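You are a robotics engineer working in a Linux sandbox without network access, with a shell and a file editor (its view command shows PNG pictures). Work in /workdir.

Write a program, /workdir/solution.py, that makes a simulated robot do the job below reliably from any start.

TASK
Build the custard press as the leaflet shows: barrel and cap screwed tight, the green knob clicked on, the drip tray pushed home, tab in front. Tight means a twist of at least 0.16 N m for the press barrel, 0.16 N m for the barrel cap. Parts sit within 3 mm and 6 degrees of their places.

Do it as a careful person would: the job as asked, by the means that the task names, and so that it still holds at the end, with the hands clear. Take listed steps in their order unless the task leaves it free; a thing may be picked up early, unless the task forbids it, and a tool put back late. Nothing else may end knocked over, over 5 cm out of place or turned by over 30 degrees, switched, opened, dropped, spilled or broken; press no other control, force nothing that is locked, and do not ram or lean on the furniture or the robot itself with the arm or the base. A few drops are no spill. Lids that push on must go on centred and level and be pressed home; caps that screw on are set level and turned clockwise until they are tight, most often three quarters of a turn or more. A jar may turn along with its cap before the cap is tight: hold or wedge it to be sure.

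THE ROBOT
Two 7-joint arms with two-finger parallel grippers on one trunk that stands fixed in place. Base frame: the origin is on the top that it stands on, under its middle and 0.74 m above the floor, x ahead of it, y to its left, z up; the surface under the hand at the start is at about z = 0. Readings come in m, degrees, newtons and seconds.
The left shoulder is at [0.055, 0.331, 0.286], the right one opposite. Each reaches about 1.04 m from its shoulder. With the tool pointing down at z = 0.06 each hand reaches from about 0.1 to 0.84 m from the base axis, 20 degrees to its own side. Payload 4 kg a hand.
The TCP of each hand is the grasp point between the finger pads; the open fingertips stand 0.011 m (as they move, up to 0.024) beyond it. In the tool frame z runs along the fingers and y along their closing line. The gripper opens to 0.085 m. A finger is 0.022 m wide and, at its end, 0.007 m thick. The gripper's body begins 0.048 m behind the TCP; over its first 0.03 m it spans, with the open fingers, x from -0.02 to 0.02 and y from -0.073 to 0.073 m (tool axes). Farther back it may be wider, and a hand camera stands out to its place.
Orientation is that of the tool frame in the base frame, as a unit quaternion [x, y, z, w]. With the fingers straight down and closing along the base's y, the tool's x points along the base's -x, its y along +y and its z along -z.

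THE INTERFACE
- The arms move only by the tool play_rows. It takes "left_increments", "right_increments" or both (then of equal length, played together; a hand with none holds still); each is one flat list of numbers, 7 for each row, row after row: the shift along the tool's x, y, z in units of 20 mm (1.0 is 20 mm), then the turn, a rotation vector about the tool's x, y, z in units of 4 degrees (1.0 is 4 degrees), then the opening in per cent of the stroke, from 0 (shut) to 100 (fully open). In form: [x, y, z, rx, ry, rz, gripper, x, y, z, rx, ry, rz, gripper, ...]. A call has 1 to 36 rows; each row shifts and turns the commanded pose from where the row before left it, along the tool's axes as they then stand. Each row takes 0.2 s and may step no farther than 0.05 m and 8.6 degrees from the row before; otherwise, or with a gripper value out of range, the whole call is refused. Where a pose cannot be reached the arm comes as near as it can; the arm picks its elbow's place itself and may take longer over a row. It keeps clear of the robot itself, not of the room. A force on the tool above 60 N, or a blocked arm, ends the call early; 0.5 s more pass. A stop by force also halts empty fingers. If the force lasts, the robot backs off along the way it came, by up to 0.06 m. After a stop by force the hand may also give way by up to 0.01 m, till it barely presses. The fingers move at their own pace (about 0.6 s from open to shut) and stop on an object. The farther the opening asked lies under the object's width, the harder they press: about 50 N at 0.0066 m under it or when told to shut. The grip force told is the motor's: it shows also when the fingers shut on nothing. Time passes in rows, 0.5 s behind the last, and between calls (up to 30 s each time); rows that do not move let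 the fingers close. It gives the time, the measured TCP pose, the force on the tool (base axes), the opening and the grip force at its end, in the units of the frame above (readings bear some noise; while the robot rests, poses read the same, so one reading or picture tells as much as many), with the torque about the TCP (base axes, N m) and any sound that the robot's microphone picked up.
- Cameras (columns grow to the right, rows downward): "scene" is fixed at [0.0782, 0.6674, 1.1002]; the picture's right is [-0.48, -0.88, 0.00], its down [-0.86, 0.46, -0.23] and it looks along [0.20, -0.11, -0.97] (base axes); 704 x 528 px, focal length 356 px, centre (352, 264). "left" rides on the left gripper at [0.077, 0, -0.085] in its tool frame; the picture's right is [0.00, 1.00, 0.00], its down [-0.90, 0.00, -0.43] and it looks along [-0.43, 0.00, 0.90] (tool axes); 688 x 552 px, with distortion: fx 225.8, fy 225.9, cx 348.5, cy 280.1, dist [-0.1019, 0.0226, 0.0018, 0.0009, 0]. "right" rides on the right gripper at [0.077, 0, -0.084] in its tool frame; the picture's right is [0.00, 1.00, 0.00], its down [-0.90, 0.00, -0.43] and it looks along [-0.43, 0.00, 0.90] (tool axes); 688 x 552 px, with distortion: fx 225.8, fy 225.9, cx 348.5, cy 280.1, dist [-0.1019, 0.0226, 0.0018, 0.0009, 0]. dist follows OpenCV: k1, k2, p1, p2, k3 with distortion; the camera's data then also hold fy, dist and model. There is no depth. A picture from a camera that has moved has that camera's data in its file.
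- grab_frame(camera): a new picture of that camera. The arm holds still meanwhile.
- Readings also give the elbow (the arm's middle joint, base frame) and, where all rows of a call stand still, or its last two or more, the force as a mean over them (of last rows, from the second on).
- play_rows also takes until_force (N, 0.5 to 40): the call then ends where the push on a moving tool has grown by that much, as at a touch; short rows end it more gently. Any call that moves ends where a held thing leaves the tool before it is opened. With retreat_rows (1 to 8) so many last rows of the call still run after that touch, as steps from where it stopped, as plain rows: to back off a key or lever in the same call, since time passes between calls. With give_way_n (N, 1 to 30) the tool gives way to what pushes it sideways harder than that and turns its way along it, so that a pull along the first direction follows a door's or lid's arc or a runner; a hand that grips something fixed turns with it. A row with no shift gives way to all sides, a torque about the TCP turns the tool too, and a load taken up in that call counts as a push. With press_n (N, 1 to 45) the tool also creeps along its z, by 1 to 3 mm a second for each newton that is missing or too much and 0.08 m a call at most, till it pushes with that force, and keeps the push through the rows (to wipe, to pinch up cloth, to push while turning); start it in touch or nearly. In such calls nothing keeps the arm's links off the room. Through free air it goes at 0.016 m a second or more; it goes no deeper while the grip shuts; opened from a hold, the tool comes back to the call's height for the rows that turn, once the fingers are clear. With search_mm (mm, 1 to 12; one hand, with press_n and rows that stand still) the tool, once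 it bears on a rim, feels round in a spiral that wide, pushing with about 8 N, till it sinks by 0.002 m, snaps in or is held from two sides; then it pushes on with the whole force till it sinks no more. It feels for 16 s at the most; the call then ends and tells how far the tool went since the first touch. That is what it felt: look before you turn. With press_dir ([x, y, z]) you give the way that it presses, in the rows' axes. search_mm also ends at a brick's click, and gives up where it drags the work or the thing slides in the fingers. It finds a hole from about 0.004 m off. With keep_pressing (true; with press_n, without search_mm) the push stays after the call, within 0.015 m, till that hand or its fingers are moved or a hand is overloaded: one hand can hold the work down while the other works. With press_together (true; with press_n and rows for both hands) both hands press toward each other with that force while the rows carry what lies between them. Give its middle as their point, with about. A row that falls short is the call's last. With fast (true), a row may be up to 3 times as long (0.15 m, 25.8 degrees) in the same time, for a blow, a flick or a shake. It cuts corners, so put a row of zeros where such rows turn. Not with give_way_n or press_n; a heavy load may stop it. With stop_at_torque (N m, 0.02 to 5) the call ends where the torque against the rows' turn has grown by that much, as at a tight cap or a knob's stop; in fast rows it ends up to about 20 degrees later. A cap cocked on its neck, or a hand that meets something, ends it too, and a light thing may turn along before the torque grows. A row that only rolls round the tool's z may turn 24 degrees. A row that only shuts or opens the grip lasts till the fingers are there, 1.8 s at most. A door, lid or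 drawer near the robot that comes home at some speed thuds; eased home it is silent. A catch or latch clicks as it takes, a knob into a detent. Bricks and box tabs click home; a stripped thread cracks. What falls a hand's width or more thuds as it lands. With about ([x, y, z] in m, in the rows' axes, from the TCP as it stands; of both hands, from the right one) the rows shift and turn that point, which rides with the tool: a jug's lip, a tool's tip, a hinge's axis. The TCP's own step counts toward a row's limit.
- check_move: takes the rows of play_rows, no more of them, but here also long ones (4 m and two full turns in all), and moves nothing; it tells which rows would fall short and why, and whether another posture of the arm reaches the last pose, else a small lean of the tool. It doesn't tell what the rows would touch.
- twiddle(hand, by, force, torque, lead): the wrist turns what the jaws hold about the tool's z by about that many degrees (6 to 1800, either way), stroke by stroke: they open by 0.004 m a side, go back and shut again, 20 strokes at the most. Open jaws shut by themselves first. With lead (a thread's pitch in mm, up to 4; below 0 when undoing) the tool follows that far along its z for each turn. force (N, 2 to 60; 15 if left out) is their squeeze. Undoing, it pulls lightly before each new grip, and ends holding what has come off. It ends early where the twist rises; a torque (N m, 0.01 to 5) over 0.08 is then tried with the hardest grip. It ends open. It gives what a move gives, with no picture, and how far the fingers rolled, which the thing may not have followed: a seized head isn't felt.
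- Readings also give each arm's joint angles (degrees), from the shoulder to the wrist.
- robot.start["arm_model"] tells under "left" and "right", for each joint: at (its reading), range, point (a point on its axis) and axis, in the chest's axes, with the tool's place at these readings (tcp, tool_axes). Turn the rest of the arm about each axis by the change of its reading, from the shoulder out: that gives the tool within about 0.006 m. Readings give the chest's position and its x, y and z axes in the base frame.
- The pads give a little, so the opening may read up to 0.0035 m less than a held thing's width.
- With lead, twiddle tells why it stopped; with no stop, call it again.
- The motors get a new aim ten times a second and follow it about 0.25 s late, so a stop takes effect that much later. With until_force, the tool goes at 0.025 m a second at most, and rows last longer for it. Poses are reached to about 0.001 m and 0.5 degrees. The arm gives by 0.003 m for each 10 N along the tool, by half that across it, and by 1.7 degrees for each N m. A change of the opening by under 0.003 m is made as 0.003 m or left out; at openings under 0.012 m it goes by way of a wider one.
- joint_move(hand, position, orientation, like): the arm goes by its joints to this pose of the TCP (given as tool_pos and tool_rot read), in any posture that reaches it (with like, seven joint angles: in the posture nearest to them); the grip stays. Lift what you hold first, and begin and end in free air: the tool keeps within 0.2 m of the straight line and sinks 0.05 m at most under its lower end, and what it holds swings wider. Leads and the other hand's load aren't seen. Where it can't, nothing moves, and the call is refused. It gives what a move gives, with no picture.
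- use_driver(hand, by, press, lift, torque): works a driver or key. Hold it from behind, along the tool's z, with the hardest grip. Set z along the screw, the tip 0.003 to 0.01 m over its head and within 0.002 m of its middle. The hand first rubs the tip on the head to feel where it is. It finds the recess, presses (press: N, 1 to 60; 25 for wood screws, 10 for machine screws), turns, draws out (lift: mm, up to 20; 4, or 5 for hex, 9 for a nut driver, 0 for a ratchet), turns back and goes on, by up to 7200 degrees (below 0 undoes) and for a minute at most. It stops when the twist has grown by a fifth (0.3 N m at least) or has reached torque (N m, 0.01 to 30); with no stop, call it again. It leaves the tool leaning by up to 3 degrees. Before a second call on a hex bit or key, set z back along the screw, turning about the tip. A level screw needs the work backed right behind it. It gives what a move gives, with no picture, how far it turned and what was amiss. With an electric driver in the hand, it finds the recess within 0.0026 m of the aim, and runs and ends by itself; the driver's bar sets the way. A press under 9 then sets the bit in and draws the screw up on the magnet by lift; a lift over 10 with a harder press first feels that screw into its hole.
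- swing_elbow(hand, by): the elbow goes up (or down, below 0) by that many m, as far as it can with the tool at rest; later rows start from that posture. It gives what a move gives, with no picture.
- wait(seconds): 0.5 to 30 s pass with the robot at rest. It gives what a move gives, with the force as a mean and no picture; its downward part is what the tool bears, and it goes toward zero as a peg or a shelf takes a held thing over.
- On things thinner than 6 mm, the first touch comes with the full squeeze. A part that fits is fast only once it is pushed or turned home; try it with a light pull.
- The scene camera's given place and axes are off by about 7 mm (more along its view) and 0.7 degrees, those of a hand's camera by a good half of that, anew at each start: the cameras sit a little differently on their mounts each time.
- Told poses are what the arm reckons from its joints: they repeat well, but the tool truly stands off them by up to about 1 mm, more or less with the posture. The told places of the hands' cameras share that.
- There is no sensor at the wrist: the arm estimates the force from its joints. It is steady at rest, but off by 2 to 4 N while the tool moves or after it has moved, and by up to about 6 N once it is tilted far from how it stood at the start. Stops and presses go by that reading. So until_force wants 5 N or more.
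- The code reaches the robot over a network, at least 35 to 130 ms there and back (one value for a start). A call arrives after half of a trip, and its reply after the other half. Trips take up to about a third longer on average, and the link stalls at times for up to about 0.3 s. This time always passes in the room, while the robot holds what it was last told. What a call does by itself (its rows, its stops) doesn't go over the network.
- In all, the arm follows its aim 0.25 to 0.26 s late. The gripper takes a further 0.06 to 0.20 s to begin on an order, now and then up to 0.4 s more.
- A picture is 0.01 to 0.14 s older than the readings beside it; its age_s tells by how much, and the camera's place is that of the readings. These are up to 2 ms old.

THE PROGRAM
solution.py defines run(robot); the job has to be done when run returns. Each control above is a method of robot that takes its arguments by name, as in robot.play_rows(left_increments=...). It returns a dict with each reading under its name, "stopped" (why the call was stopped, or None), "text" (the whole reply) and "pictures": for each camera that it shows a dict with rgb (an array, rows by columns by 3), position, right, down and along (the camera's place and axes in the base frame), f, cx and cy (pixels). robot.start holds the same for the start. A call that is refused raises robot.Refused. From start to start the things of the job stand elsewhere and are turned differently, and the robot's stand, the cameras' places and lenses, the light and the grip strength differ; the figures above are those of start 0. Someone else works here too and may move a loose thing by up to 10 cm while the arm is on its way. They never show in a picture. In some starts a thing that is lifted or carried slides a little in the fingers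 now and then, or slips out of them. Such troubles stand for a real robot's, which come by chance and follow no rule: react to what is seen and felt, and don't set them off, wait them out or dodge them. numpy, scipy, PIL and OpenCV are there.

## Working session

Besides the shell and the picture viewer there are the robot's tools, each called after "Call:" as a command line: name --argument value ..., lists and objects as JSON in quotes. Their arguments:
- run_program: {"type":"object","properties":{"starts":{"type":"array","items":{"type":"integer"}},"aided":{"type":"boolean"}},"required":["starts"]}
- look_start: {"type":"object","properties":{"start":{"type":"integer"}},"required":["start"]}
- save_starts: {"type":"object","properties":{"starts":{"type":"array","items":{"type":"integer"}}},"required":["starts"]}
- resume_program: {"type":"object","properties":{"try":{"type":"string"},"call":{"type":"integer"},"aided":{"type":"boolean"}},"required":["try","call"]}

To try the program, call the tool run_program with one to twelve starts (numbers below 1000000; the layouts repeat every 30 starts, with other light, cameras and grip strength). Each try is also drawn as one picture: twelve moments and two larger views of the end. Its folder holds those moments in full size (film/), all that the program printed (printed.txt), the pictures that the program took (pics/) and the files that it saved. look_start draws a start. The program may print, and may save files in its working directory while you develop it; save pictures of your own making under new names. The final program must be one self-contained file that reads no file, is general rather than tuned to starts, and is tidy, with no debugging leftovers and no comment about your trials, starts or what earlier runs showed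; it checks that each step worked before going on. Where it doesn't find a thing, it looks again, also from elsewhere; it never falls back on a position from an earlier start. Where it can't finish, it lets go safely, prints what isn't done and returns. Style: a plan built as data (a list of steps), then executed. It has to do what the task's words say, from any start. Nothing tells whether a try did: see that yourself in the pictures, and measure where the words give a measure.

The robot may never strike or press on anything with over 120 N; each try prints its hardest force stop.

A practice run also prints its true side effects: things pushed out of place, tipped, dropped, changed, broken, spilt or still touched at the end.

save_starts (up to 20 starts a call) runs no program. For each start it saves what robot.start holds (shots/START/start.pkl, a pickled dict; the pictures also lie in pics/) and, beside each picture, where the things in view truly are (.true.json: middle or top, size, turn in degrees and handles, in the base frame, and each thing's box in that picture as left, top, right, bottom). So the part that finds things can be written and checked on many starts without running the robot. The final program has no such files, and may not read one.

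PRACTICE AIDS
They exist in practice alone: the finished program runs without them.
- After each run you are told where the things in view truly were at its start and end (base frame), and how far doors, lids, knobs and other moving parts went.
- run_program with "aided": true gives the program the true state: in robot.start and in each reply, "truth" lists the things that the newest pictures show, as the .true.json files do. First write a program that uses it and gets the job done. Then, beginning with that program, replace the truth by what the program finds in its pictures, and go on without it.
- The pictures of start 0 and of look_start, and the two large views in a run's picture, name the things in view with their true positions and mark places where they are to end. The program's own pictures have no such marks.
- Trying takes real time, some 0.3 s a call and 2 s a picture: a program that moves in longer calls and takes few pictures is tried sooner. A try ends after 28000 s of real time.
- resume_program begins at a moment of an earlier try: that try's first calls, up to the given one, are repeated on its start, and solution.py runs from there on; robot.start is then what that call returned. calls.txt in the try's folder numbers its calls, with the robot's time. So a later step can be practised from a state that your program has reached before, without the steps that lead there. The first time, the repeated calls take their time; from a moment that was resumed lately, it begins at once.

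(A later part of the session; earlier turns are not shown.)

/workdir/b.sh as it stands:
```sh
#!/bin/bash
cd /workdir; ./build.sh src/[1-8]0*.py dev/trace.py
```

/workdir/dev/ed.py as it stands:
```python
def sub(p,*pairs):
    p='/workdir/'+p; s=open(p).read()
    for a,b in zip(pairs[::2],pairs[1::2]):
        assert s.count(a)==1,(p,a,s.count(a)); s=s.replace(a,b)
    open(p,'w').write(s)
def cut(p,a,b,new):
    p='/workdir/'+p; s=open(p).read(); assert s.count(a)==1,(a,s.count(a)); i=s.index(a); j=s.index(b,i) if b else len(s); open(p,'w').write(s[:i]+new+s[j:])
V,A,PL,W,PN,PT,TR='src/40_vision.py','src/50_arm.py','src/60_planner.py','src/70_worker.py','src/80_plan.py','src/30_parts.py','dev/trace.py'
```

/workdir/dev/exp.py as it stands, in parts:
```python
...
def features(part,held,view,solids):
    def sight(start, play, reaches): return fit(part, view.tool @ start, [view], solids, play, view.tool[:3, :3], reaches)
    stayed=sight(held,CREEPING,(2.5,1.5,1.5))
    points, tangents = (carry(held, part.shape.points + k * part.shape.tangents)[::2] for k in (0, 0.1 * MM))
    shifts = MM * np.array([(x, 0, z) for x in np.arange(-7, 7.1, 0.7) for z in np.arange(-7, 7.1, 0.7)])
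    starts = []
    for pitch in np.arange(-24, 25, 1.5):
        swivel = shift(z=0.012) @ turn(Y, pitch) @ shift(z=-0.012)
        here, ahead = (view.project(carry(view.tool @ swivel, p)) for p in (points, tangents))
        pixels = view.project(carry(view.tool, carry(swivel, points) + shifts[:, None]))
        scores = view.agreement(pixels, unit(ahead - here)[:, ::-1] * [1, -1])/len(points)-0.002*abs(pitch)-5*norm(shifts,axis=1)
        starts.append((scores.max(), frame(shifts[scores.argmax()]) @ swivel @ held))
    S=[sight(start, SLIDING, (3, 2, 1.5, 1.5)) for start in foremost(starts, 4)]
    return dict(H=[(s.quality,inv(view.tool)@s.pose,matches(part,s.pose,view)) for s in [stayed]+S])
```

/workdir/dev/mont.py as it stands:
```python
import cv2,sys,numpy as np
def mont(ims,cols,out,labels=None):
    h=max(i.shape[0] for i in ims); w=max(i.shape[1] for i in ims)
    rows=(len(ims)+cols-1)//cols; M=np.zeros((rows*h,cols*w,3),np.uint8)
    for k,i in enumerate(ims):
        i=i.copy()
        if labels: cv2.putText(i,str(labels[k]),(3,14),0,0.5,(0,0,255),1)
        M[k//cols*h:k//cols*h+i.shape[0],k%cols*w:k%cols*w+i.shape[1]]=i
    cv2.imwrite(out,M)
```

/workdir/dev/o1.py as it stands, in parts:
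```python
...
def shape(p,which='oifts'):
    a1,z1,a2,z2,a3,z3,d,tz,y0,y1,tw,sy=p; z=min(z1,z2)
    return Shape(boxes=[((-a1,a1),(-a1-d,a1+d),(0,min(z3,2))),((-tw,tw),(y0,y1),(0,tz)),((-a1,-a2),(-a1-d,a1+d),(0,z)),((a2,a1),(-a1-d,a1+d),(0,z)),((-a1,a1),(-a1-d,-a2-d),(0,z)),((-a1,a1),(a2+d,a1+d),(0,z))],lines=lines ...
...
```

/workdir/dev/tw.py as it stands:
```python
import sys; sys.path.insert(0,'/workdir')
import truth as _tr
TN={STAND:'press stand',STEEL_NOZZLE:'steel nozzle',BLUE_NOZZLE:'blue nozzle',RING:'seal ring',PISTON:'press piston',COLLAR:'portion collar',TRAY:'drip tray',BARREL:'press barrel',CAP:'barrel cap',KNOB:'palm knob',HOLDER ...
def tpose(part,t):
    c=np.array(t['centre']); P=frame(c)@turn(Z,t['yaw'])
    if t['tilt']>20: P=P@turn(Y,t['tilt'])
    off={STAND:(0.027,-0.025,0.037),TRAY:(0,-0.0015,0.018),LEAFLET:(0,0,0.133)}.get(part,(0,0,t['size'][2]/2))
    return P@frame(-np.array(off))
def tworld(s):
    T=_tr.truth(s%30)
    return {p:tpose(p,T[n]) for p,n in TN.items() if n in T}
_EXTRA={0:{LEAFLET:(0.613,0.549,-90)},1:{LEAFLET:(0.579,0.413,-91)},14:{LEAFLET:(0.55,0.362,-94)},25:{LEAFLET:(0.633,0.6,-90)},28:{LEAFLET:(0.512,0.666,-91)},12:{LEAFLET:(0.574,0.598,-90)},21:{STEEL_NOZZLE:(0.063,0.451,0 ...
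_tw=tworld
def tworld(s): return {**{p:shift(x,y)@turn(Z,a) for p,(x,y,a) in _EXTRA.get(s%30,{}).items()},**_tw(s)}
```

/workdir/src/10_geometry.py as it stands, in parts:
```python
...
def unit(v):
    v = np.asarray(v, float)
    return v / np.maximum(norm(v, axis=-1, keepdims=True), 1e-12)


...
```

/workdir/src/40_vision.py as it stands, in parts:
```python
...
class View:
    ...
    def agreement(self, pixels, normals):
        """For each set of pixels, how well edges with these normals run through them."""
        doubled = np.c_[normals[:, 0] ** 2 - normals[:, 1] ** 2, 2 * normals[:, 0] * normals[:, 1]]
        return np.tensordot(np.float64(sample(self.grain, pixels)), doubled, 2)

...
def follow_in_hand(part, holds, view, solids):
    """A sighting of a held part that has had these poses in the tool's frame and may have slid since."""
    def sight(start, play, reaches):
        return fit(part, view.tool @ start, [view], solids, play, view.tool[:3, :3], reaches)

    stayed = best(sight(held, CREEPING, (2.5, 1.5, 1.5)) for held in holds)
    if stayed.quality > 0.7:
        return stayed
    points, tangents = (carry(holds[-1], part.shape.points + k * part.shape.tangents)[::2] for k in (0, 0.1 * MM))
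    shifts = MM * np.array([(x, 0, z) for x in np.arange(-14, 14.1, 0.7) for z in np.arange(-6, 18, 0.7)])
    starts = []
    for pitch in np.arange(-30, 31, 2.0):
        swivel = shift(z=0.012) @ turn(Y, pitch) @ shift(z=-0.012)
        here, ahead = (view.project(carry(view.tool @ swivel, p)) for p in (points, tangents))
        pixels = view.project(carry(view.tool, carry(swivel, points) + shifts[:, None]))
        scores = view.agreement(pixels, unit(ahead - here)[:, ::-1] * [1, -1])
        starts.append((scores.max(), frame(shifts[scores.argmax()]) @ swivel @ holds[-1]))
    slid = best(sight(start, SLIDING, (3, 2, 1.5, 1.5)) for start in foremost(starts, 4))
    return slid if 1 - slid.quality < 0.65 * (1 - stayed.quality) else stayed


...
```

```bash
cd /workdir && sed -n 1,290p src/70_worker.py
```

```text
# ----------------------------------------------------------------------------
# The worker: the left arm with its camera, and what it knows of the table
# ----------------------------------------------------------------------------

# Arm poses (see Arm.polar) from which the camera takes in all that the arm can reach.
SURVEY = ([(bearing, 0.22, 0.31, 0, 0, -12) for bearing in (90, 58, 26, -6, -38, -70)]
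          + [(bearing, 0.3, 0.31, -90, 0, 0) for bearing in (-35, 5, 45, 85)])
TABLE_AREA = (-0.1, -0.4), (0.82, 1.08)
RIGHT_ARM_PARKING = [(bearing, 0.19, 0.36, 90, 0, 0) for bearing in (50, 150)]

SURE, FAIR = 0.5, 0.33
RING_GRIP = 0.0408
RING_SQUASH = np.diag([1, 0.86, 1, 1])


class Trouble(Exception):
    """Something did not go as it should; the step is worth another attempt."""


def apart(part, a, b):
    """How far two poses of a part are from each other: the distance, and the angle that matters."""
    turned = angle(a[:3, 2], b[:3, 2]) if part.round else norm(rotation_between(a, b))
    return norm(carry(a, part.shape.middle) - carry(b, part.shape.middle)), turned


def unless_askew(part, sighting, askew):
    """The sighting, unless a tilted one fits clearly better and lies clearly elsewhere."""
    if askew.quality <= sighting.quality + 0.15:
        return sighting
    if sighting.quality < FAIR:
        return askew
    distance, turned = apart(part, sighting.pose, askew.pose)
    return askew if distance > 3 * MM or turned > 4 else sighting


class Worker:
    """Moves, looks and keeps track of the things."""

    def __init__(self, robot):
        self.link = Link(robot)
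        self.arm = Arm(self.link, "left")
        self.poses, self.seated, self.lost = {}, {}, {}
        self.planner = Planner(self.arm, self.poses)
        self.mount, self.table = None, np.array([139.0, 161.0, 142.0])
        self.load = self.traced = self.first_held = self.origin = None
        self.trail = []

    # Moving

    def move(self, path, **options):
        there = self.arm.follow(path, **options)
        if not there and not self.link.readings["stopped"] and norm((self.arm.aim - path[-1])[:3, 3]) < 0.03:
            there = self.arm.follow(path[-1:], step=0.005)
        if not there:
            raise Trouble(self.link.readings["stopped"] or "the arm fell short")

    def go(self, goal):
        """Travel to a tool pose; an empty hand passes above all that may stand in its way."""
        far = norm(goal[:3, 3] - self.arm.aim[:3, 3]) > 0.05
        opening = max(self.arm.opening, self.arm.width)
        self.move(self.planner.route(self.arm.aim, goal, opening, self.load, 0.17 if far and not self.load else 0))
        if self.arm.raise_elbow():
            self.move([goal], step=0.005)
        if not self.load and self.planner.clearance(goal, opening) > 0.035:
            self.arm.untwist()

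    def feel(self, goal, step=0.002, force=6):
        """Move till the tool is at the goal or touches something; tells whether it got there."""
        there = self.arm.follow([goal], step=step, until_force=force)
        self.mind_load()
        return there

    def mind_load(self):
        if "left the tool" in (self.link.readings["stopped"] or ""):
            raise Trouble("the part slipped out of the fingers")

    def settle(self, goal):
        """Take out what error a move has left."""
        for _ in range(3):
            error = inv(self.arm.pose) @ goal
            if norm(error[:3, 3]) > 0.25 * MM or norm(rotation_between(np.eye(4), error)) > 0.15:
                self.move([self.arm.aim @ error], step=0.005)

    def park_other_arm(self):
        other = Arm(self.link, "right")
        other.opening = 0.0
        for values in RIGHT_ARM_PARKING:
            raised = shift(z=0.36 - other.aim[2, 3]) @ other.aim
            if not other.follow(other.swing(raised, other.unpolar(values))):
                raise Trouble("the right arm did not get out of the way")

    # Looking

    def look(self):
        picture = self.link.call("grab_frame", camera="left")["pictures"]["left"]
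        if self.mount is None:
            self.mount = inv(self.arm.pose) @ camera_pose(picture)
        if (colour := table_colour(picture["rgb"])) is not None:
            self.table = colour
        return View(picture, self.arm.pose, self.arm.width, self.table, self.mount)

    def survey(self):
        views = []
        for values in SURVEY:
            self.go(self.arm.unpolar(values))
            views.append(self.look())
        return views

    def observe(self, point, part, count=2, distance=0.22):
        """Pictures of the part that is thought to be at this point, from different sides."""
        if not self.load:
            self.arm.opening = STROKE
        tools, costs, eyes = self.planner.viewpoints(point, distance, max(self.arm.opening, self.arm.width), self.load, [part])
        if not len(tools):
            raise Trouble(f"there is no place to see the {part.name} from")
        views = []
        for _ in range(count):
            chosen = np.argmin(costs + 0.4 * norm(tools[:, :3, 0] - self.arm.aim[:3, 0], axis=1)
                               + norm(tools[:, :3, 3] - self.arm.aim[:3, 3], axis=1))
            self.go(tools[chosen])
            views.append(self.look())
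            costs = costs + 3 * np.exp(-(norm(eyes - eyes[chosen], axis=1) / 0.11) ** 2)
            costs = costs + 0.3 * (count > 2) * (1 + tools[:, :3, 0] @ tools[chosen, :3, 0]) ** 2
        return views

    def solids(self, *skip):
        """All that may hide or bear a part."""
        solids = self.planner.solids(*skip) + [(ARM_BASE, frame(self.arm.shoulder * [1, side, 0])) for side in (1, -1)]
        if self.load and self.load[0] not in skip:
            solids.append((self.load[0].shape, self.arm.pose @ self.load[1]))
        return solids + [(POLE_FOOT, np.eye(4))]

    def note(self, part, pose):
        self.poses[part] = pose
        if part is STAND:
            self.poses.update({other: pose @ seat for other, seat in self.seated.items()})

    def riders(self, part):
        """The part, with what moves along with it."""
        return [part, *self.seated] if part is STAND else [part, RING] if part is HOLDER else [part]

    def in_sight(self, part, view):
        """The share of the part that the view should show."""
        return view.open_to(carry(self.poses[part], part.paint), self.solids(*self.riders(part))).mean()

    def confirm(self, part, views, deadband=0.0):
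        """Whether the part is where it was, within a centimetre; its pose is brought up to date."""
        pose, solids = self.poses[part], self.solids(part)
        sighting = fit(part, pose, views, solids)
        if sighting.quality < SURE:
            sighting = best([sighting, fit_near(part, [pose], views, solids)])
        if sighting.quality < SURE and part is STAND:
            deadband = 0.004
        if sighting.quality >= FAIR and apart(part, pose, sighting.pose)[0] >= deadband:
            self.note(part, sighting.pose)
        return sighting.quality >= FAIR

    def sightings(self, part, field):
        """Sightings of a part on the table or, failing that, on top of something; the best first."""
        solids, found = self.solids(*self.riders(part)), []
        for heights in ([0.043, 0] if part is RING else [0], [0.013, 0.035, 0.066] if part.pinches else []):
            if best(found).quality < FAIR + 0.05:
                for height, tilt in itertools.product(heights, part.tilts):
                    found += [sighting._replace(quality=sighting.quality * (0.95 if tilt or height else 1))
                              for sighting in field.search(part, shift(z=height) @ part.resting(tilt), solids)]
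        return sorted(found, key=lambda sighting: -sighting.quality)

    def locate(self, part, views, point, hints=()):
        """Search the pictures for the part, round the point and at the hinted poses; tells whether it is there."""
        sighting, solids = best(self.sightings(part, Field(views, point[:2] - 0.18, point[:2] + 0.18))), self.solids(part)
        if part.pinches:
            askew = [fit(part, pose, views, solids, **FREELY) for pose in hints]
            if sighting.quality:
                askew += [fit(part, sighting.pose, views, solids, **FREELY),
                          fit_near(part, leaning(part, sighting.pose), views, solids, **FREELY)]
            level = [fit(part, pose, views, solids, LEVEL) for pose in hints]
            sighting = unless_askew(part, best([sighting, *level]), best(askew))
        elif part in self.poses:
            sighting = best([sighting, fit(part, self.poses[part], views, solids)])
        if sighting.quality >= FAIR:
            self.note(part, sighting.pose)
        return sighting.quality >= FAIR

    def review(self, views, point, *skip):
        """Follow the things round the point that have been moved since they were last seen."""
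        for part in list(self.poses):
            points = carry(self.poses[part], part.paint)
            if part in (*skip, *self.seated, LEAFLET) or norm((points - point)[:, :2], axis=1).min() > 0.15:
                continue
            clear = [view for view in views if self.in_sight(part, view) > 0.8]
            if clear and not self.confirm(part, clear, deadband=0.004):
                self.locate(part, views, points.mean(0))

    def leads(self, part, first):
        """Points where the part may be: those at hand, then those that a new survey suggests."""
        yield from first
        if not self.load:
            for sighting in self.sightings(part, Field(self.survey(), *TABLE_AREA))[:5]:
                yield carry(sighting.pose, part.shape.middle)

    def find(self, part, points=None, hints=()):
        """Look at the part from close by, wherever it now is."""
        if points is None:
            points = [carry(self.poses[part], part.shape.middle) if part in self.poses else self.lost[part]]
        for point in self.leads(part, points):
            views = self.observe(point, part, distance=0.3 if part is STAND else 0.22)
            self.review(views, point, part)
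            if self.locate(part, views, point, hints):
                return
        raise Trouble(f"the {part.name} is nowhere in sight")

    def take_stock(self):
        """Survey the table, fit the camera's mount on the stand, and find everything."""
        self.poses.clear()
        self.planner.clutter = None
        views = self.survey()
        field = Field(views, *TABLE_AREA)
        stand = best(fit(STAND, sighting.pose, views, reaches=(6, 4, 3, 2, 1.5), mount_play=MOUNT_PLAY)
                     for sighting in field.search(STAND, STAND.resting(0), self.solids(), count=3))
        if stand.quality < FAIR:
            raise Trouble("the stand is nowhere in sight")
        field = self.calibrate(stand, views)
        for part in (LEAFLET, HOLDER):
            seen = [sighting.pose for sighting in self.sightings(part, field) if sighting.quality >= FAIR]
            if seen:
                self.note(part, min(seen, key=lambda pose: norm(pose[:3, 3] - stand.pose[:3, 3])))
        self.planner.clutter = Clutter(field, self.solids())
        close = self.observe(carry(stand.pose, STAND.shape.middle), STAND, count=4)
        self.locate(STAND, close, stand.pose[:3, 3])
        if fit(STAND, self.poses[STAND], close, mount_play=MOUNT_PLAY).quality < SURE:
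            raise Trouble("the stand is not where it was")
        moved = apart(STAND, stand.pose, self.poses[STAND])[0] > 0.004
        field = self.calibrate(fit(STAND, self.poses[STAND], close + views * (not moved), mount_play=MOUNT_PLAY), views)
        for part in (RING, BLUE_NOZZLE, KNOB, CAP, COLLAR, TRAY, BARREL, PISTON, STEEL_NOZZLE):
            sightings = self.sightings(part, field)
            if best(sightings).quality >= SURE:
                self.note(part, sightings[0].pose)
            else:
                self.find(part, [carry(sighting.pose, part.shape.middle) for sighting in sightings[:5]])
        self.planner.clutter = Clutter(field, self.solids())

    def calibrate(self, stand, views):
        """Adopt a sighting of the stand with its camera mount; gives the survey as it then looks."""
        self.mount = stand.mount
        self.note(STAND, stand.pose)
        for view in views:
            view.correct(self.mount)
        return Field(views, *TABLE_AREA)


class Assembler(Worker):
    """Picks parts up and fits them."""

    # Holding

    def grasp(self, part, transfer):
        """Come down round the part, looking on the way, and close the fingers on it."""
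        hold = inv(self.poses[part]) @ transfer.pick
        self.arm.opening = transfer.grip.opening
        self.go(transfer.pick @ shift(z=-HOVER))
        view = self.look()
        if not self.confirm(part, [view]):
            raise Trouble(f"the {part.name} is no longer where it was")
        self.review([view], transfer.pick[:3, 3], part)
        pick = self.poses[part] @ hold
        if not np.isfinite(self.planner.rate(pick[None], self.arm.opening, part)[0]):
            self.planner.failed.append(pick)
            raise Trouble(f"there is no room to take the {part.name} this way")
        self.move([pick @ shift(z=-HOVER)], step=0.005)
        if not self.feel(pick, step=0.005, force=9):
            self.planner.failed.append(pick)
            raise Trouble(f"the hand met something on its way to the {part.name}")
        if not self.confirm(part, [self.look()]):
            raise Trouble(f"the {part.name} is not between the fingers")
        self.settle(self.poses[part] @ hold)
        held = inv(self.arm.pose) @ self.poses[part]
        self.arm.set_opening(RING_GRIP if part is RING else 0.0)
        if abs(self.arm.width - transfer.grip.width) > min(0.005, 0.6 * transfer.grip.width):
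            self.planner.failed.append(pick)
            raise Trouble(f"the fingers did not close on the {part.name}")
        view, squash = self.look(), inv(held) @ RING_SQUASH @ held if part is RING else np.eye(4)
        squash[:3, 3] = 0
        pose = fit(part, view.tool @ held @ squash, [view], play=GRIPPED, axes=view.tool[:3, :3]).pose @ inv(squash)
        self.traced = copy.copy(part)
        self.traced.shape = Tracing(part.shape, pose, view, squash)
        if part.colour in ("grey", "black"):
            self.traced.colour = "any"
        self.first_held = inv(view.tool) @ pose
        self.load, self.origin = (part, self.first_held), self.poses.pop(part)
```

```bash
cd /workdir && sed -n 290,570p src/70_worker.py
```

```text
    def pick(self, part, transfer):
        self.grasp(part, transfer)
        self.lift()
        self.inspect(self.look())

    def lift(self):
        """Lift the load a little. The tray is first drawn out from under the stand's deck."""
        (part, held), stand, path = self.load, self.poses[STAND], [shift(z=0.007) @ self.arm.aim]
        x, y, z = carry(inv(stand) @ self.arm.aim @ held, part.shape.skin).T
        under = (abs(x) < 0.045) & (abs(y) < 0.045) & (z < 0.04)
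        if part is TRAY and under.any():
            path.append(frame(-(y[under].max() + 0.048) * stand[:3, 1]) @ path[0])
        self.move([*path, shift(z=0.023) @ path[-1]], step=0.005)

    def inspect(self, view):
        """See how the load now sits in the fingers."""
        part, held = self.load
        sighting = follow_in_hand(self.traced, [self.first_held, held], view, self.planner.solids())
        if sighting.quality < 0.25 or self.arm.width < 0.002:
            raise Trouble(f"the {part.name} is not as it was in the fingers")
        self.load = part, inv(view.tool) @ sighting.pose

    def holding(self):
        """Whether the load is still between the fingers."""
        part, held = self.load
        if part is RING:
            return painted(RING, self.arm.pose @ held, [self.look()], []) > 0.4
        return self.arm.width > 0.002

    def tool_for(self, pose):
        """The tool pose that puts the load at this pose."""
        return pose @ inv(self.load[1])

    def release(self):
        if self.load:
            part, held = self.load
            self.load, self.trail, self.poses[part] = None, [], self.arm.pose @ held
            self.arm.set_opening(min(STROKE, self.arm.width + 0.013))
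            self.move([self.arm.aim @ shift(z=-HOVER)], step=0.012)

    def set_down(self, poses):
        """Put the load on the table, at the handiest of these poses."""
        part, held = self.load
        cost, target = self.planner.placing(part, inv(held), self.arm.width, on_table(poses))
        if not np.isfinite(cost):
            raise Trouble(f"there is no place to put the {part.name} down")
        self.go(self.tool_for(shift(z=HOVER) @ target))
        with contextlib.suppress(Trouble):
            self.inspect(self.look())
        self.move([self.tool_for(shift(z=HOVER) @ target)], step=0.005)
        if self.feel(self.tool_for(shift(z=0.004) @ target), step=0.003):
            self.feel(self.tool_for(shift(z=0 if part is RING else -0.003) @ target), step=0.001)
        self.release()
        self.poses[part] = target

    # Fitting. A step's points are in the stand's frame.

    def place(self, point):
        return self.poses[STAND] @ frame(np.multiply(point[:3], MM)) @ turn(Y, sum(point[3:]))

    def goal(self, step):
        *way, end = map(self.place, step.way)
        return Goal([end], [pose @ inv(end) for pose in (*way, between(way[-1], end, 0.5))], step.steepest)

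    def fetch(self, step):
        """Take the part in a grip that it can be fitted with, by way of a free spot if need be."""
        for _ in range(4):
            direct = self.planner.transfer(step.part, self.poses[step.part], self.goal(step))
            stopover = None if direct and (direct.cost < 9 or step.part is RING) else self.planner.stopover(step.part, self.goal(step))
            if direct and not (stopover and stopover.cost + 3 < direct.cost):
                return self.pick(step.part, direct)
            if not stopover:
                break
            self.pick(step.part, stopover)
            self.set_down([stopover.target])
            self.find(step.part)
        raise Trouble(f"there is no way to take the {step.part.name}")

    def aligned(self, point, spin, within):
        """Look whether the load is where it should be at this point over the stand, both as they now are."""
        view = self.look()
        self.inspect(view)
        if self.in_sight(STAND, view) > 0.15 and not self.confirm(STAND, [view]):
            self.back_out()
            self.find(STAND)
            return False
        distance, turned = apart(self.load[0], view.tool @ self.load[1], self.place(point) @ spin)
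        return distance < within and turned < 4

    def advance(self, points, spin):
        """Carry the load through these points over the stand, and remember the way back."""
        path = [self.tool_for(self.place(point) @ spin) for point in points]
        self.trail += path[:1]
        self.move(path, step=0.008)
        self.trail += path[1:]

    def back_out(self):
        """Go straight up to the last point that the load has passed, and back along its way."""
        trail, self.trail = self.trail, []
        if trail:
            self.move([shift(z=max(0, trail[-1][2, 3] - self.arm.aim[2, 3])) @ self.arm.aim], step=0.005)
            self.move(trail[::-1], step=0.008)

    def line_up(self, step):
        """Bring the load along its way till just before the end; gives its turn about its own axis."""
        for _ in range(4):
            part, held = self.load
            cost, target = self.planner.placing(part, inv(held), self.arm.width, self.goal(step))
            if not np.isfinite(cost):
                raise Trouble(f"the {part.name} cannot be fitted in this grip")
            spin = inv(self.place(step.way[-1])) @ target
            self.go(self.tool_for(self.place(step.way[0]) @ spin))
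            if self.aligned(step.way[0], spin, 0.012):
                self.advance(step.way[:2], spin)
                if self.aligned(step.way[1], spin, 0.005):
                    self.advance(step.way[1:-1], spin)
                    self.settle(self.trail[-1])
                    return spin
                self.back_out()
        raise Trouble(f"the {step.part.name} does not come to lie in line")

    def insert(self, step):
        """Lower the load into its place. If it bears on a rim, feel round for the way in."""
        spin = self.line_up(step)
        end = self.place(step.way[-1])

        def left():
            return (self.arm.pose @ self.load[1])[2, 3] - end[2, 3]

        self.feel(self.tool_for(end @ spin))
        for _ in range(0 if step.part in (TRAY, RING) else 2):
            if left() > 0.006:
                self.arm.press(8, 5, search_mm=4)
                self.mind_load()
            if left() > 0.006:
                self.feel(shift(z=-left()) @ self.arm.aim)
        if left() > 0.006:
            raise Trouble(f"the {step.part.name} does not go in")

    def let_go(self, step):
        self.release()

    def centre_ring(self, step):
        """Pinch the ring and the nozzle's flange together from two sides, so that it drops round the boss."""
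        self.release()
        tools = np.array([self.place(step.seat) @ pointing_down((0, 0, fingertip(0.047) - 0.006), yaw)
                          for yaw in range(0, 360, 15)])
        costs = np.minimum(self.planner.rate(tools, 0.07, RING), 100)
        first = np.argmin(costs + np.roll(costs, -6))
        for i in (first, (first + 6) % len(tools)):
            if costs[i] < 100:
                self.arm.opening = 0.07
                self.go(shift(z=0.03) @ tools[i])
                if self.feel(tools[i], step=0.004, force=9):
                    self.settle(tools[i])
                    self.arm.set_opening(0.0455)
                    self.arm.set_opening(0.06)
                self.move([shift(z=0.03) @ tools[i]], step=0.012)

    def push_home(self, step):
        """Slide the tray in as far as the hand has room, then push it the rest of the way with the shut fingers."""
        if self.load:
            tools = np.array([self.tool_for(self.place(point) @ shift(z=MM))
                              for point in np.linspace(step.way[-1], step.seat, 15)])
            free = np.isfinite(self.planner.rate(tools, self.arm.width + 0.02, TRAY, [])).cumprod().sum()
            self.feel(tools[max(free - 2, 0)], step=0.004, force=10)
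            self.release()
        seat = self.place(step.seat)
        stroke = 0.01 - (inv(seat) @ self.poses[TRAY])[1, 3]
        push = self.planner.push(seat @ TAB_FACE, stroke)
        if push is None:
            raise Trouble("there is no room to push the tray")

        def short_by(distance):
            return self.place(step.seat) @ shift(y=-distance) @ inv(seat) @ push

        self.arm.opening = 0.0
        self.go(shift(z=0.05) @ short_by(stroke))
        view = self.look()
        if self.in_sight(STAND, view) > 0.15 and not self.confirm(STAND, [view]):
            raise Trouble("the stand is not where it was")
        if self.feel(short_by(stroke), step=0.005, force=9) and self.feel(short_by(0.005), step=0.004):
            self.feel(short_by(-MM), step=0.001)
        clear = frame(-0.008 * seat[:3, 1]) @ self.arm.aim
        self.move([clear, clear @ shift(z=-HOVER)], step=0.01)

    def screw_tight(self, step):
        """Turn the part clockwise till the twist rises, and try it once more in a new grip."""
        if self.load and (angle(self.arm.pose[:3, 2], -Z) > 2 or norm(self.load[1][:2, 3]) > 0.002):
            self.release()
        if not self.load:
            pose = self.poses[step.part] = shift(z=self.poses[step.part][2, 3]) @ self.place((0, 0, 0))
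            transfer = self.planner.transfer(step.part, pose, Goal([pose], FROM_ABOVE, 0))
            if not transfer:
                raise Trouble(f"there is no room to turn the {step.part.name}")
            self.grasp(step.part, transfer)
        self.load, self.poses[step.part] = None, self.place(step.seat)
        stops = 0
        for _ in range(6):
            stopped = self.arm.twiddle(by=1200, force=30, torque=0.25, lead=2)
            stops = stops + 1 if "torque" in stopped else 0
            if stops == 2 or stopped and not stops:
                break
        self.move([self.arm.aim @ shift(z=-HOVER)], step=0.012)
        if stops < 2:
            raise Trouble(f"the {step.part.name} does not get tight")

    def click_on(self, step):
        """Press the knob till it is heard to snap: in the grip first, then from above with the shut fingers."""
        for force in (20, 34):
            if self.load and "snap" not in self.link.heard:
                self.arm.press(force, 10)
        self.release()
        if "snap" not in self.link.heard:
            top = self.place(step.seat) @ shift(z=0.034)
            tools = np.array([top @ pointing_down((0, 0, fingertip(0)), yaw) for yaw in range(0, 360, 30)])
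            tool = tools[self.planner.rate(tools, 0.0, KNOB).argmin()]
            self.arm.opening = 0.0
            self.go(shift(z=0.03) @ tool)
            self.feel(shift(z=-0.004) @ tool)
            self.arm.press(45, 15)
            self.move([shift(z=HOVER) @ self.arm.aim], step=0.012)
        if "snap" not in self.link.heard:
            raise Trouble("the knob did not click")

    def check(self, step):
        """See from two sides that the part sits in its place."""
        part = step.part
        views = self.observe(carry(self.place(step.seat), np.multiply(part.pinches[0][:3], MM)), part, distance=0.2)
        if not self.confirm(STAND, views):
            self.find(STAND)
        seat, solids = self.place(step.seat), self.solids(part)
        sighting = unless_askew(part, fit(part, seat, views, solids, LEVEL), fit(part, seat, views, solids, **FREELY))
        sunk = np.clip(seat[2, 3] - sighting.pose[2, 3], 0, 2.5 * MM)
        distance, turned = apart(part, shift(z=-sunk) @ seat, sighting.pose)
        if sighting.quality < FAIR or distance > 2.5 * MM or turned > 5:
            raise Trouble(f"the {part.name} is not in its place")
        self.seated[part], self.poses[part] = frame(np.multiply(step.seat, MM)), seat

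    def assemble(self, step):
        """One attempt at a step, from whatever state an earlier attempt has left."""
        part = step.part
        self.seated.pop(part, None)
        self.find(part, hints=[self.place(step.seat), self.place(step.way[-1])])
        distance, turned = min(apart(part, self.poses[part], self.place(point))
                               for point in np.linspace(step.way[-1], step.seat, 20))
        if distance > step.catch[0] * MM or turned > step.catch[1]:
            self.link.heard = ""
            self.fetch(step)
            self.insert(step)
        step.finish(self, step)
        self.check(step)

    def recover(self):
        """After trouble: back off, and put down what is still held."""
        self.arm.aim = self.arm.pose
        if self.load:
            part = self.load[0]
            with contextlib.suppress(Trouble):
                if not self.trail and self.arm.aim[2, 3] < 0.1:
                    self.lift()
                self.back_out()
                if self.holding():
                    spots = [frame(spot) for spot in self.planner.free_spots(part, self.arm.aim[:3, 3])]
                    return self.set_down([self.origin] + spots * (part is not RING))
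            self.load, self.lost[part] = None, self.arm.pose[:3, 3] * [1, 1, 0]
            self.poses.pop(part, None)
        self.arm.set_opening(min(STROKE, self.arm.width + 0.013))
        if self.arm.aim[2, 3] < 0.27:
            self.arm.follow([self.arm.aim @ shift(z=-HOVER)], step=0.012)

    def withdraw(self):
        """Leave with the hand open, high above the table and away from the press."""
        self.arm.opening = STROKE
        poses = [self.arm.unpolar((bearing, 0.25, 0.38, 0, 0, 0)) for bearing in (-40, 85)]
        centre = self.poses.get(STAND, np.eye(4))[:3, 3]
        self.go(max(poses, key=lambda pose: norm(pose[:3, 3] - centre)))
```

```bash
cd /workdir && python - <<'E'
exec(open('dev/ed.py').read())
sub(V,"for x in np.arange(-14, 14.1, 0.7) for z in np.arange(-6, 18, 0.7)])","for x in np.arange(-8.4, 8.5, 0.7) for z in np.arange(-7, 11, 0.7)])",
"for pitch in np.arange(-30, 31, 2.0):","for pitch in np.arange(-24, 25, 1.5):",
"        scores = view.agreement(pixels, unit(ahead - here)[:, ::-1] * [1, -1])\n",
"        scores = view.agreement(pixels, unit(ahead - here)[:, ::-1] * [1, -1]) / len(points)\n        scores -= 0.002 * abs(pitch) + 5 * norm(shifts, axis=1)\n",
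"return slid if 1 - slid.quality < 0.65 * (1 - stayed.quality) else stayed","return slid if slid.quality > max(0.42, stayed.quality + 0.22) else stayed",
"    if stayed.quality > 0.7:\n","    if stayed.quality > 0.7 or not len(part.shape.points):\n")
E
./b.sh; python -c "import solution" ; ls runs | tail -3; cat dev/lib.py | head -80
```

```text
023_start27
023_start7
024_start27
import sys,pickle,glob,time,os; sys.path.insert(0,'/workdir/dev'); os.environ['OMP_NUM_THREADS']=os.environ['OPENBLAS_NUM_THREADS']='1'
from mont import mont
for f in sorted(glob.glob('/workdir/src/[1-8]*.py')): exec(compile(open(f).read(),f,'exec'))
exec(open('/workdir/dev/tw.py').read())
cv2.setNumThreads(1)
np.set_printoptions(precision=1,suppress=True,linewidth=170)
BYNAME={p.name:p for p in TN}
def records(run):
    out=[]
    with open(f'/workdir/runs/{run}/views.pkl','rb') as f:
        while True:
            try: out.append(pickle.load(f))
            except (EOFError,pickle.UnpicklingError): break
    if norm(out[0]['mount'][:3,3])<0.02:
        Ms=[inv(r['tool'])@camera_pose(r['pic']) for r in out[:14]]; M=Ms[0]@nudge(np.mean([np.r_[(inv(Ms[0])@m)[:3,3],rotation_between(Ms[0],m)] for m in Ms],0))
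        for r in out: r['mount']=M@r['mount']
    return out
def mk(r,mount=None):
    v=View({**r['pic'],'rgb':cv2.imdecode(r['pic']['rgb'],1)},r['tool'],r['width'],r['table'],r['mount'] if mount is None else mount)
    v.poses={BYNAME[n]:T for n,T in r['poses'].items()}; v.load=r['load'] and (BYNAME[r['load'][0]],r['load'][1]); v.n=r['n']; v.seated=r['seated']
    return v
def load(run,idx=None):
    R=records(run); m=R[-1]['mount']
    return [mk(R[i],m) for i in (range(len(R)) if idx is None else idx)]
def ab(T): return '%s tilt %.1f yaw %.0f' % (T[:3, 3] * 1000, angle(T[:3, 2], Z), heading(T[:3, 0]))
PAL=dict(table=(60,90,60),cream=(230,220,150),grey=(170,170,190),paper=(255,255,255),black=(40,40,90),wood=(150,100,50),red=(255,0,0),orange=(255,150,0),green=(0,255,0),blue=(0,80,255))
def labimg(v):
    im=np.zeros(v.rgb.shape,np.uint8); im[v.labels>0]=(120,0,120)
    for n,c in PAL.items(): im[v.labels&BIT[n]>0]=c[::-1]
    im[v.labels==0]=v.rgb[v.labels==0][:,::-1]//2+20
    return im
def overlay(v,items,zoom=1,crop=None,solids=()):
    lo,hi=np.array([0,0]),np.array(v.rgb.shape[1::-1]); U=[np.zeros((0,2))]
    for p,T in items: U.append(v.marks(p.shape,T,[(q.shape,W) for q,W in items if q is not p]+list(solids))[1])
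    U=np.vstack(U)
    if isinstance(crop,tuple): lo,hi=np.array(crop[:2]),np.array(crop[2:])
    elif crop and len(U): lo=np.maximum(U.min(0)-crop,0).astype(int); hi=(U.max(0)+crop).astype(int)
    im=cv2.resize(v.rgb[lo[1]:hi[1],lo[0]:hi[0],::-1],None,fx=zoom,fy=zoom,interpolation=cv2.INTER_CUBIC)
    for u in (U-lo+0.5)*zoom-0.5: cv2.circle(im,tuple(np.round(u).astype(int)),1 if zoom>1 else 0,(255,0,255),-1)
    return im
def known(v): return list(v.poses.items())+([(v.load[0],v.tool@v.load[1])] if v.load else [])
def survey_of(run):
    """(views of the first survey, truth poses)"""
    s=int(run.split('start')[1])
    if os.path.exists(f'/workdir/runs/{run}/views.pkl'):
        R=[]
        with open(f'/workdir/runs/{run}/views.pkl','rb') as f:
            for _ in range(10): R.append(pickle.load(f))
        return [mk(r,inv(R[0]['tool'])@camera_pose(R[0]['pic'])) for r in R],tworld(s)
    V=[]
    for d in pickle.load(open(f'/workdir/runs/{run}/shots.pkl','rb')):
        if d['cam']!='left': continue
        st=d['state']; tool=frame(st['left_tool_pos'],Rotation.from_quat(st['left_tool_rot']).as_matrix()); c=table_colour(d['pic']['rgb'])
        V.append(View(d['pic'],tool,st['left_gripper_width'],c if c is not None else V[-1].table,inv(V[0].tool)@V[0].pose if V else inv(tool)@camera_pose(d['pic'])))
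    return V[:10],tworld(s)
class FakeArm: shoulder=np.array([0.06,0.33,0.286])
def offline(W=None):
    w=Assembler.__new__(Assembler); w.arm=FakeArm; w.poses,w.seated,w.lost={},{},{}; w.planner=Planner(w.arm,w.poses); w.load=None; w.mount=np.eye(4); return w
```

Call:
run_program --starts '[14,7,21,16,1,5]' --aided true

```text
start 14: the program ran to its end; ended at 1233 s after 561 calls; force stops 0; side effects: none; picture: runs/025_start14/film.png
truly, at the start (base frame, m): press stand middle [0.235, 0.463, 0.037], turned 175.0 degrees; steel nozzle middle [0.119, 0.789, 0.016], turned -79.0 degrees; blue nozzle middle [0.358, 0.633, 0.018], turned 94.0 degrees; seal ring middle [0.171, 0.667, 0.046], turned 101.0 degrees; press piston middle [0.162, 0.316, 0.062], turned 84.0 degrees; portion collar middle [0.356, 0.348, 0.01], turned -84.0 degrees; drip tray middle [0.257, 0.314, 0.018], turned -111.0 degrees; press barrel middle [0.103, 0.209, 0.028], turned 95.0 degrees; barrel cap middle [0.271, 0.632, 0.009], turned 89.0 degrees; palm knob middle [0.325, 0.743, 0.016], turned 86.0 degrees; nozzle holder middle [0.171, 0.667, 0.023], turned -78.0 degrees; small cracker sandwich middle [0.21, 0.94, 0.011], turned -85.0 degrees; lifting knob middle [0.27, -0.07, 0.018], turned 90.0 degrees; custard pot middle [0.305, 0.94, 0.015], turned -90.0 degrees; fried spring roll middle [0.095, 0.94, 0.012], turned -6.0 degrees; short sleeve middle [0.205, -0.027, 0.015], turned 90.0 degrees
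truly, at the end (base frame, m): press stand middle [0.235, 0.463, 0.037], turned 175.0 degrees; blue nozzle middle [0.175, 0.443, 0.059], turned 140.0 degrees; press piston middle [0.26, 0.436, 0.15], turned 19.0 degrees; portion collar middle [0.26, 0.436, 0.18], turned 91.0 degrees; drip tray middle [0.261, 0.443, 0.03], turned 176.0 degrees; press barrel middle [0.26, 0.436, 0.114], turned -107.0 degrees; barrel cap middle [0.26, 0.436, 0.161], turned -15.0 degrees; palm knob middle [0.26, 0.436, 0.214], turned 37.0 degrees; short sleeve middle [0.205, -0.027, 0.015], turned 90.0 degrees; lifting knob middle [0.27, -0.07, 0.018], turned 90.0 degrees; long sleeve middle [0.205, -0.09, 0.03], turned 90.0 degrees; brown egg middle [0.196, -0.234, 0.036], turned 90.0 degrees; brown egg middle [0.196, -0.166, 0.036], turned 90.0 degrees
truly, parts that move: pink snack box right inner wall turns from 90 (shut) to 0 (open) degrees: 0 at the start, 0 to 0 on the way, 0 at the end; pink snack box right wall top turns from 90 (shut) to 0 (open) degrees: 0 at the start, 0 to 0 on the way, 0 at the end; pink snack box right outer wall turns from 90 (shut) to 0 (open) degrees: -0 at the start, -0 to -0 on the way, -0 at the end; pink snack box right back ear turns from 90 (shut) to 0 (open) degrees: 0 at the start, 0 to 0 on the way, 0 at the end
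Trouble: stopped in row 5 (left hand): the held thing left the tool; the commanded pose is now the measured one.
Trouble: stopped in row 5 (left hand): the held thing left the tool; the commanded pose is now the measured one.
Trouble: the barrel is not as it was in the fingers.
The custard press is built.

start 7: the program ran to its end; ended at 1046 s after 491 calls; force stops 5, the hardest at 79 N; side effects: none; picture: runs/025_start7/film.png
truly, at the start (base frame, m): press stand middle [0.343, 0.32, 0.037], turned -90.0 degrees; steel nozzle middle [0.027, 0.437, 0.018], turned 131.0 degrees; blue nozzle middle [0.342, 0.551, 0.018], turned -103.0 degrees; seal ring middle [0.169, 0.495, 0.046], turned 89.0 degrees; press piston middle [0.242, 0.043, 0.062], turned -93.0 degrees; portion collar middle [0.159, 0.334, 0.01], turned -126.0 degrees; drip tray middle [0.185, 0.24, 0.018], turned -91.0 degrees; press barrel middle [0.297, 0.17, 0.048], turned 122.0 degrees; barrel cap middle [0.259, 0.483, 0.009], turned 103.0 degrees; palm knob middle [0.258, 0.642, 0.016], turned -26.0 degrees; custard press leaflet middle [0.559, 0.351, 0.133], turned -88.0 degrees; custard pot middle [0.305, 0.84, 0.015], turned -90.0 degrees; nozzle holder middle [0.169, 0.495, 0.023], turned -91.0 degrees; lifting knob middle [0.27, -0.17, 0.018], turned 90.0 degrees; short sleeve middle [0.205, -0.127, 0.015], turned 90.0 degrees; small cracker sandwich middle [0.21, 0.84, 0.011], turned -85.0 degrees
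truly, at the end (base frame, m): press stand middle [0.364, 0.157, 0.037], turned -142.0 degrees; blue nozzle middle [0.332, 0.101, 0.059], turned 160.0 degrees; press piston middle [0.4, 0.153, 0.15], turned -129.0 degrees; portion collar middle [0.4, 0.153, 0.18], turned 12.0 degrees; drip tray middle [0.394, 0.159, 0.03], turned -142.0 degrees; press barrel middle [0.4, 0.153, 0.114], turned 125.0 degrees; barrel cap middle [0.4, 0.153, 0.161], turned -35.0 degrees; brown egg middle [0.196, -0.266, 0.036], turned 90.0 degrees
truly, parts that move: pink snack box right inner wall turns from 90 (shut) to 0 (open) degrees: 0 at the start, 0 to 0 on the way, 0 at the end; pink snack box right wall top turns from 90 (shut) to 0 (open) degrees: 0 at the start, 0 to 0 on the way, 0 at the end; pink snack box right back ear turns from 90 (shut) to 0 (open) degrees: 0 at the start, 0 to 0 on the way, 0 at the end
Trouble: the drip tray is not between the fingers.
Trouble: stopped in row 13 (left hand): the held thing left the tool; the commanded pose is now the measured one.
Trouble: the collar does not go in.
Trouble: the arm fell short.
Trouble: stopped in row 18 (left hand): the force on the tool passed its limit at 72 N (the readings are from after the stop); the commanded pose is now the measured one.
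Trouble: stopped in row 5 (left hand): the force on the tool passed its limit at 79 N (the readings are from after the stop); the commanded pose is now the measured one.
Trouble: stopped in row 5 (left hand): the force on the tool passed its limit at 79 N (the readings are from after the stop); the commanded pose is now the measured one.
Trouble: stopped in row 5 (left hand): the force on the tool passed its limit at 78 N (the readings are from after the stop); the commanded pose is now the measured one.
Not done: collar on the rod; knob clicked on.

start 21: the program ran to its end; ended at 917 s after 417 calls; force stops 0; side effects: none; picture: runs/025_start21/film.png
truly, at the start (base frame, m): press stand middle [0.407, 0.208, 0.037], turned 8.0 degrees; blue nozzle middle [0.154, 0.309, 0.018], turned -45.0 degrees; seal ring middle [0.242, 0.507, 0.046], turned 88.0 degrees; press piston middle [0.15, 0.14, 0.062], turned -177.0 degrees; portion collar middle [0.159, 0.238, 0.01], turned -164.0 degrees; drip tray middle [0.247, 0.144, 0.018], turned -89.0 degrees; press barrel middle [0.257, 0.029, 0.048], turned 99.0 degrees; barrel cap middle [0.327, 0.411, 0.009], turned -82.0 degrees; palm knob middle [0.435, 0.419, 0.016], turned 102.0 degrees; nozzle holder middle [0.242, 0.507, 0.023], turned -92.0 degrees; short sleeve middle [0.255, -0.177, 0.015], turned 90.0 degrees; lifting knob middle [0.32, -0.22, 0.018], turned 90.0 degrees; custard press leaflet middle [0.625, 0.289, 0.133], turned -89.0 degrees; long sleeve middle [0.255, -0.24, 0.03], turned 90.0 degrees; custard pot middle [0.355, 0.79, 0.015], turned -90.0 degrees; brown egg middle [0.314, -0.316, 0.036], turned 90.0 degrees
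truly, at the end (base frame, m): press stand middle [0.407, 0.209, 0.037], turned 8.0 degrees; blue nozzle middle [0.462, 0.241, 0.059], turned -136.0 degrees; press piston middle [0.377, 0.229, 0.15], turned -170.0 degrees; portion collar middle [0.377, 0.229, 0.18], turned -156.0 degrees; drip tray middle [0.378, 0.223, 0.03], turned 8.0 degrees; press barrel middle [0.377, 0.23, 0.114], turned 109.0 degrees; barrel cap middle [0.377, 0.23, 0.161], turned 45.0 degrees; palm knob middle [0.377, 0.229, 0.214], turned 109.0 degrees; nozzle holder middle [0.242, 0.507, 0.023], turned -92.0 degrees; fried spring roll middle [0.145, 0.79, 0.012], turned -6.0 degrees
truly, parts that move: pink snack box right inner wall turns from 90 (shut) to 0 (open) degrees: 0 at the start, 0 to 0 on the way, 0 at the end; pink snack box right wall top turns from 90 (shut) to 0 (open) degrees: 0 at the start, 0 to 0 on the way, 0 at the end
Trouble: the drip tray is not between the fingers.
Trouble: stopped in row 7 (left hand): the held thing left the tool; the commanded pose is now the measured one.
The custard press is built.

start 16: the program ran to its end; ended at 836 s after 376 calls; force stops 0; side effects: none; picture: runs/025_start16/film.png
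truly, at the start (base frame, m): press stand middle [0.326, 0.209, 0.037], turned -136.0 degrees; steel nozzle middle [0.21, 0.318, 0.018], turned 105.0 degrees; blue nozzle middle [0.586, 0.435, 0.018], turned 102.0 degrees; seal ring middle [0.418, 0.432, 0.046], turned 66.0 degrees; press piston middle [0.185, -0.018, 0.062], turned -170.0 degrees; portion collar middle [0.381, 0.111, 0.01], turned 30.0 degrees; drip tray middle [0.275, 0.028, 0.018], turned -126.0 degrees; press barrel middle [0.099, 0.08, 0.028], turned -4.0 degrees; barrel cap middle [0.551, 0.276, 0.009], turned 39.0 degrees; palm knob middle [0.523, 0.383, 0.016], turned -21.0 degrees; nozzle holder middle [0.418, 0.432, 0.023], turned -114.0 degrees; custard press leaflet middle [0.581, 0.018, 0.133], turned -129.0 degrees; fried spring roll middle [0.591, 0.668, 0.012], turned -51.0 degrees; small cracker sandwich middle [0.672, 0.587, 0.011], turned -130.0 degrees
truly, at the end (base frame, m): press stand middle [0.327, 0.209, 0.037], turned -136.0 degrees; blue nozzle middle [0.302, 0.15, 0.059], turned 65.0 degrees; press piston middle [0.364, 0.21, 0.15], turned 83.0 degrees; portion collar middle [0.364, 0.21, 0.18], turned -35.0 degrees; drip tray middle [0.36, 0.215, 0.03], turned -136.0 degrees; press barrel middle [0.363, 0.21, 0.114], turned -75.0 degrees; barrel cap middle [0.363, 0.21, 0.161], turned -66.0 degrees; palm knob middle [0.364, 0.21, 0.214], turned -127.0 degrees; brown egg middle [-0.072, -0.233, 0.036], turned 45.0 degrees; brown egg middle [-0.12, -0.281, 0.036], turned 45.0 degrees; brown egg middle [-0.12, -0.185, 0.036], turned 45.0 degrees; brown egg middle [-0.168, -0.233, 0.036], turned 45.0 degrees; egg holder middle [-0.12, -0.233, 0.011], turned -135.0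 degrees; long sleeve middle [-0.06, -0.138, 0.03], turned 45.0 degrees; lifting knob middle [0.0, -0.17, 0.018], turned 45.0 degrees; short sleeve middle [-0.016, -0.093, 0.015], turned 45.0 degrees
truly, parts that move: pink snack box right inner wall turns from 90 (shut) to 0 (open) degrees: 0 at the start, 0 to 0 on the way, 0 at the end; pink snack box right wall top turns from 90 (shut) to 0 (open) degrees: 0 at the start, 0 to 0 on the way, 0 at the end
The custard press is built.

start 1: the program ran to its end; ended at 386 s after 163 calls; force stops 0; side effects: none; picture: runs/025_start1/film.png
truly, at the start (base frame, m): press stand middle [0.245, 0.473, 0.037], turned 0.0 degrees; steel nozzle middle [0.152, 0.702, 0.018], turned -46.0 degrees; blue nozzle middle [0.085, 0.565, 0.018], turned -93.0 degrees; seal ring middle [0.235, 0.715, 0.046], turned 90.0 degrees; press piston middle [0.337, 0.208, 0.062], turned 59.0 degrees; portion collar middle [0.378, 0.453, 0.01], turned -115.0 degrees; drip tray middle [0.244, 0.325, 0.018], turned -94.0 degrees; press barrel middle [0.141, 0.214, 0.048], turned 88.0 degrees; barrel cap middle [0.373, 0.629, 0.009], turned -161.0 degrees; palm knob middle [0.338, 0.746, 0.016], turned 88.0 degrees; lifting knob middle [0.32, -0.02, 0.018], turned 90.0 degrees; short sleeve middle [0.255, 0.023, 0.015], turned 90.0 degrees; nozzle holder middle [0.235, 0.715, 0.023], turned -90.0 degrees; long sleeve middle [0.255, -0.04, 0.03], turned 90.0 degrees; brown egg middle [0.314, -0.116, 0.036], turned 90.0 degrees; brown egg middle [0.246, -0.116, 0.036], turned 90.0 degrees
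truly, at the end (base frame, m): press stand middle [0.243, 0.473, 0.037], turned -1.0 degrees; steel nozzle middle [0.152, 0.702, 0.018], turned -46.0 degrees; blue nozzle middle [0.085, 0.565, 0.018], turned -93.0 degrees; seal ring middle [0.235, 0.715, 0.046], turned 90.0 degrees; press piston middle [0.337, 0.208, 0.062], turned 59.0 degrees; portion collar middle [0.378, 0.453, 0.01], turned -115.0 degrees; drip tray middle [0.215, 0.456, 0.03], turned -1.0 degrees; press barrel middle [0.141, 0.214, 0.048], turned 88.0 degrees; barrel cap middle [0.373, 0.629, 0.009], turned -161.0 degrees; palm knob middle [0.338, 0.746, 0.016], turned 88.0 degrees; short sleeve middle [0.255, 0.023, 0.015], turned 90.0 degrees; long sleeve middle [0.255, -0.04, 0.03], turned 90.0 degrees; lifting knob middle [0.32, -0.02, 0.018], turned 90.0 degrees; brown egg middle [0.246, -0.116, 0.036], turned 90.0 degrees
Trouble: the drip tray is not between the fingers.
Trouble: the fingers did not close on the drip tray.
Trouble: the drip tray is not in its place.
Trouble: there is no way to take the drip tray.
Trouble: there is no way to take the drip tray.
Trouble: there is no way to take the drip tray.
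Not done: drip tray pushed home; steel nozzle in the neck; blue nozzle in the spare hole; seal ring on the nozzle; barrel screwed tight; piston in the barrel; cap screwed tight; collar on the rod; knob clicked on.

start 5: the program ran to its end; ended at 806 s after 351 calls; force stops 0; side effects: none; picture: runs/025_start5/film.png
truly, at the start (base frame, m): press stand middle [0.406, 0.182, 0.037], turned -40.0 degrees; steel nozzle middle [0.281, 0.38, 0.018], turned 15.0 degrees; blue nozzle middle [0.213, 0.288, 0.018], turned -16.0 degrees; seal ring middle [0.4, 0.482, 0.046], turned 73.0 degrees; press piston middle [0.064, 0.21, 0.062], turned -44.0 degrees; portion collar middle [0.276, 0.111, 0.01], turned -143.0 degrees; drip tray middle [0.194, 0.141, 0.018], turned -139.0 degrees; press barrel middle [0.241, 0.059, 0.048], turned 43.0 degrees; barrel cap middle [0.568, 0.248, 0.009], turned 18.0 degrees; palm knob middle [0.512, 0.394, 0.016], turned 165.0 degrees; nozzle holder middle [0.4, 0.482, 0.023], turned -107.0 degrees; fried spring roll middle [0.591, 0.668, 0.012], turned -51.0 degrees; small cracker sandwich middle [0.672, 0.587, 0.011], turned -130.0 degrees; custard press leaflet middle [0.634, 0.073, 0.133], turned -131.0 degrees; pink snack box right inner wall middle [0.709, 0.705, 0.001], turned to 0.0 degrees (shut 90.0, open 0.0); pink snack box right wall top middle [0.731, 0.728, 0.001], turned to 0.0 degrees (shut 90.0, open 0.0)
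truly, at the end (base frame, m): press stand middle [0.405, 0.182, 0.037], turned -42.0 degrees; blue nozzle middle [0.466, 0.161, 0.059], turned 13.0 degrees; press piston middle [0.402, 0.219, 0.15], turned -86.0 degrees; portion collar middle [0.402, 0.219, 0.18], turned -146.0 degrees; drip tray middle [0.398, 0.214, 0.03], turned -42.0 degrees; press barrel middle [0.402, 0.219, 0.114], turned 71.0 degrees; barrel cap middle [0.402, 0.219, 0.161], turned -25.0 degrees; palm knob middle [0.402, 0.219, 0.214], turned 123.0 degrees; brown egg middle [-0.072, -0.233, 0.036], turned 45.0 degrees; brown egg middle [-0.12, -0.281, 0.036], turned 45.0 degrees; brown egg middle [-0.12, -0.185, 0.036], turned 45.0 degrees; brown egg middle [-0.168, -0.233, 0.036], turned 45.0 degrees; egg holder middle [-0.12, -0.233, 0.011], turned -135.0 degrees; long sleeve middle [-0.06, -0.138, 0.03], turned 45.0 degrees; lifting knob middle [0.0, -0.17, 0.018], turned 45.0 degrees; short sleeve middle [-0.016, -0.093, 0.015], turned 45.0 degrees
truly, parts that move: pink snack box right inner wall turns from 90 (shut) to 0 (open) degrees: 0 at the start, 0 to 0 on the way, 0 at the end; pink snack box right wall top turns from 90 (shut) to 0 (open) degrees: 0 at the start, 0 to 0 on the way, 0 at the end
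The custard press is built.
```

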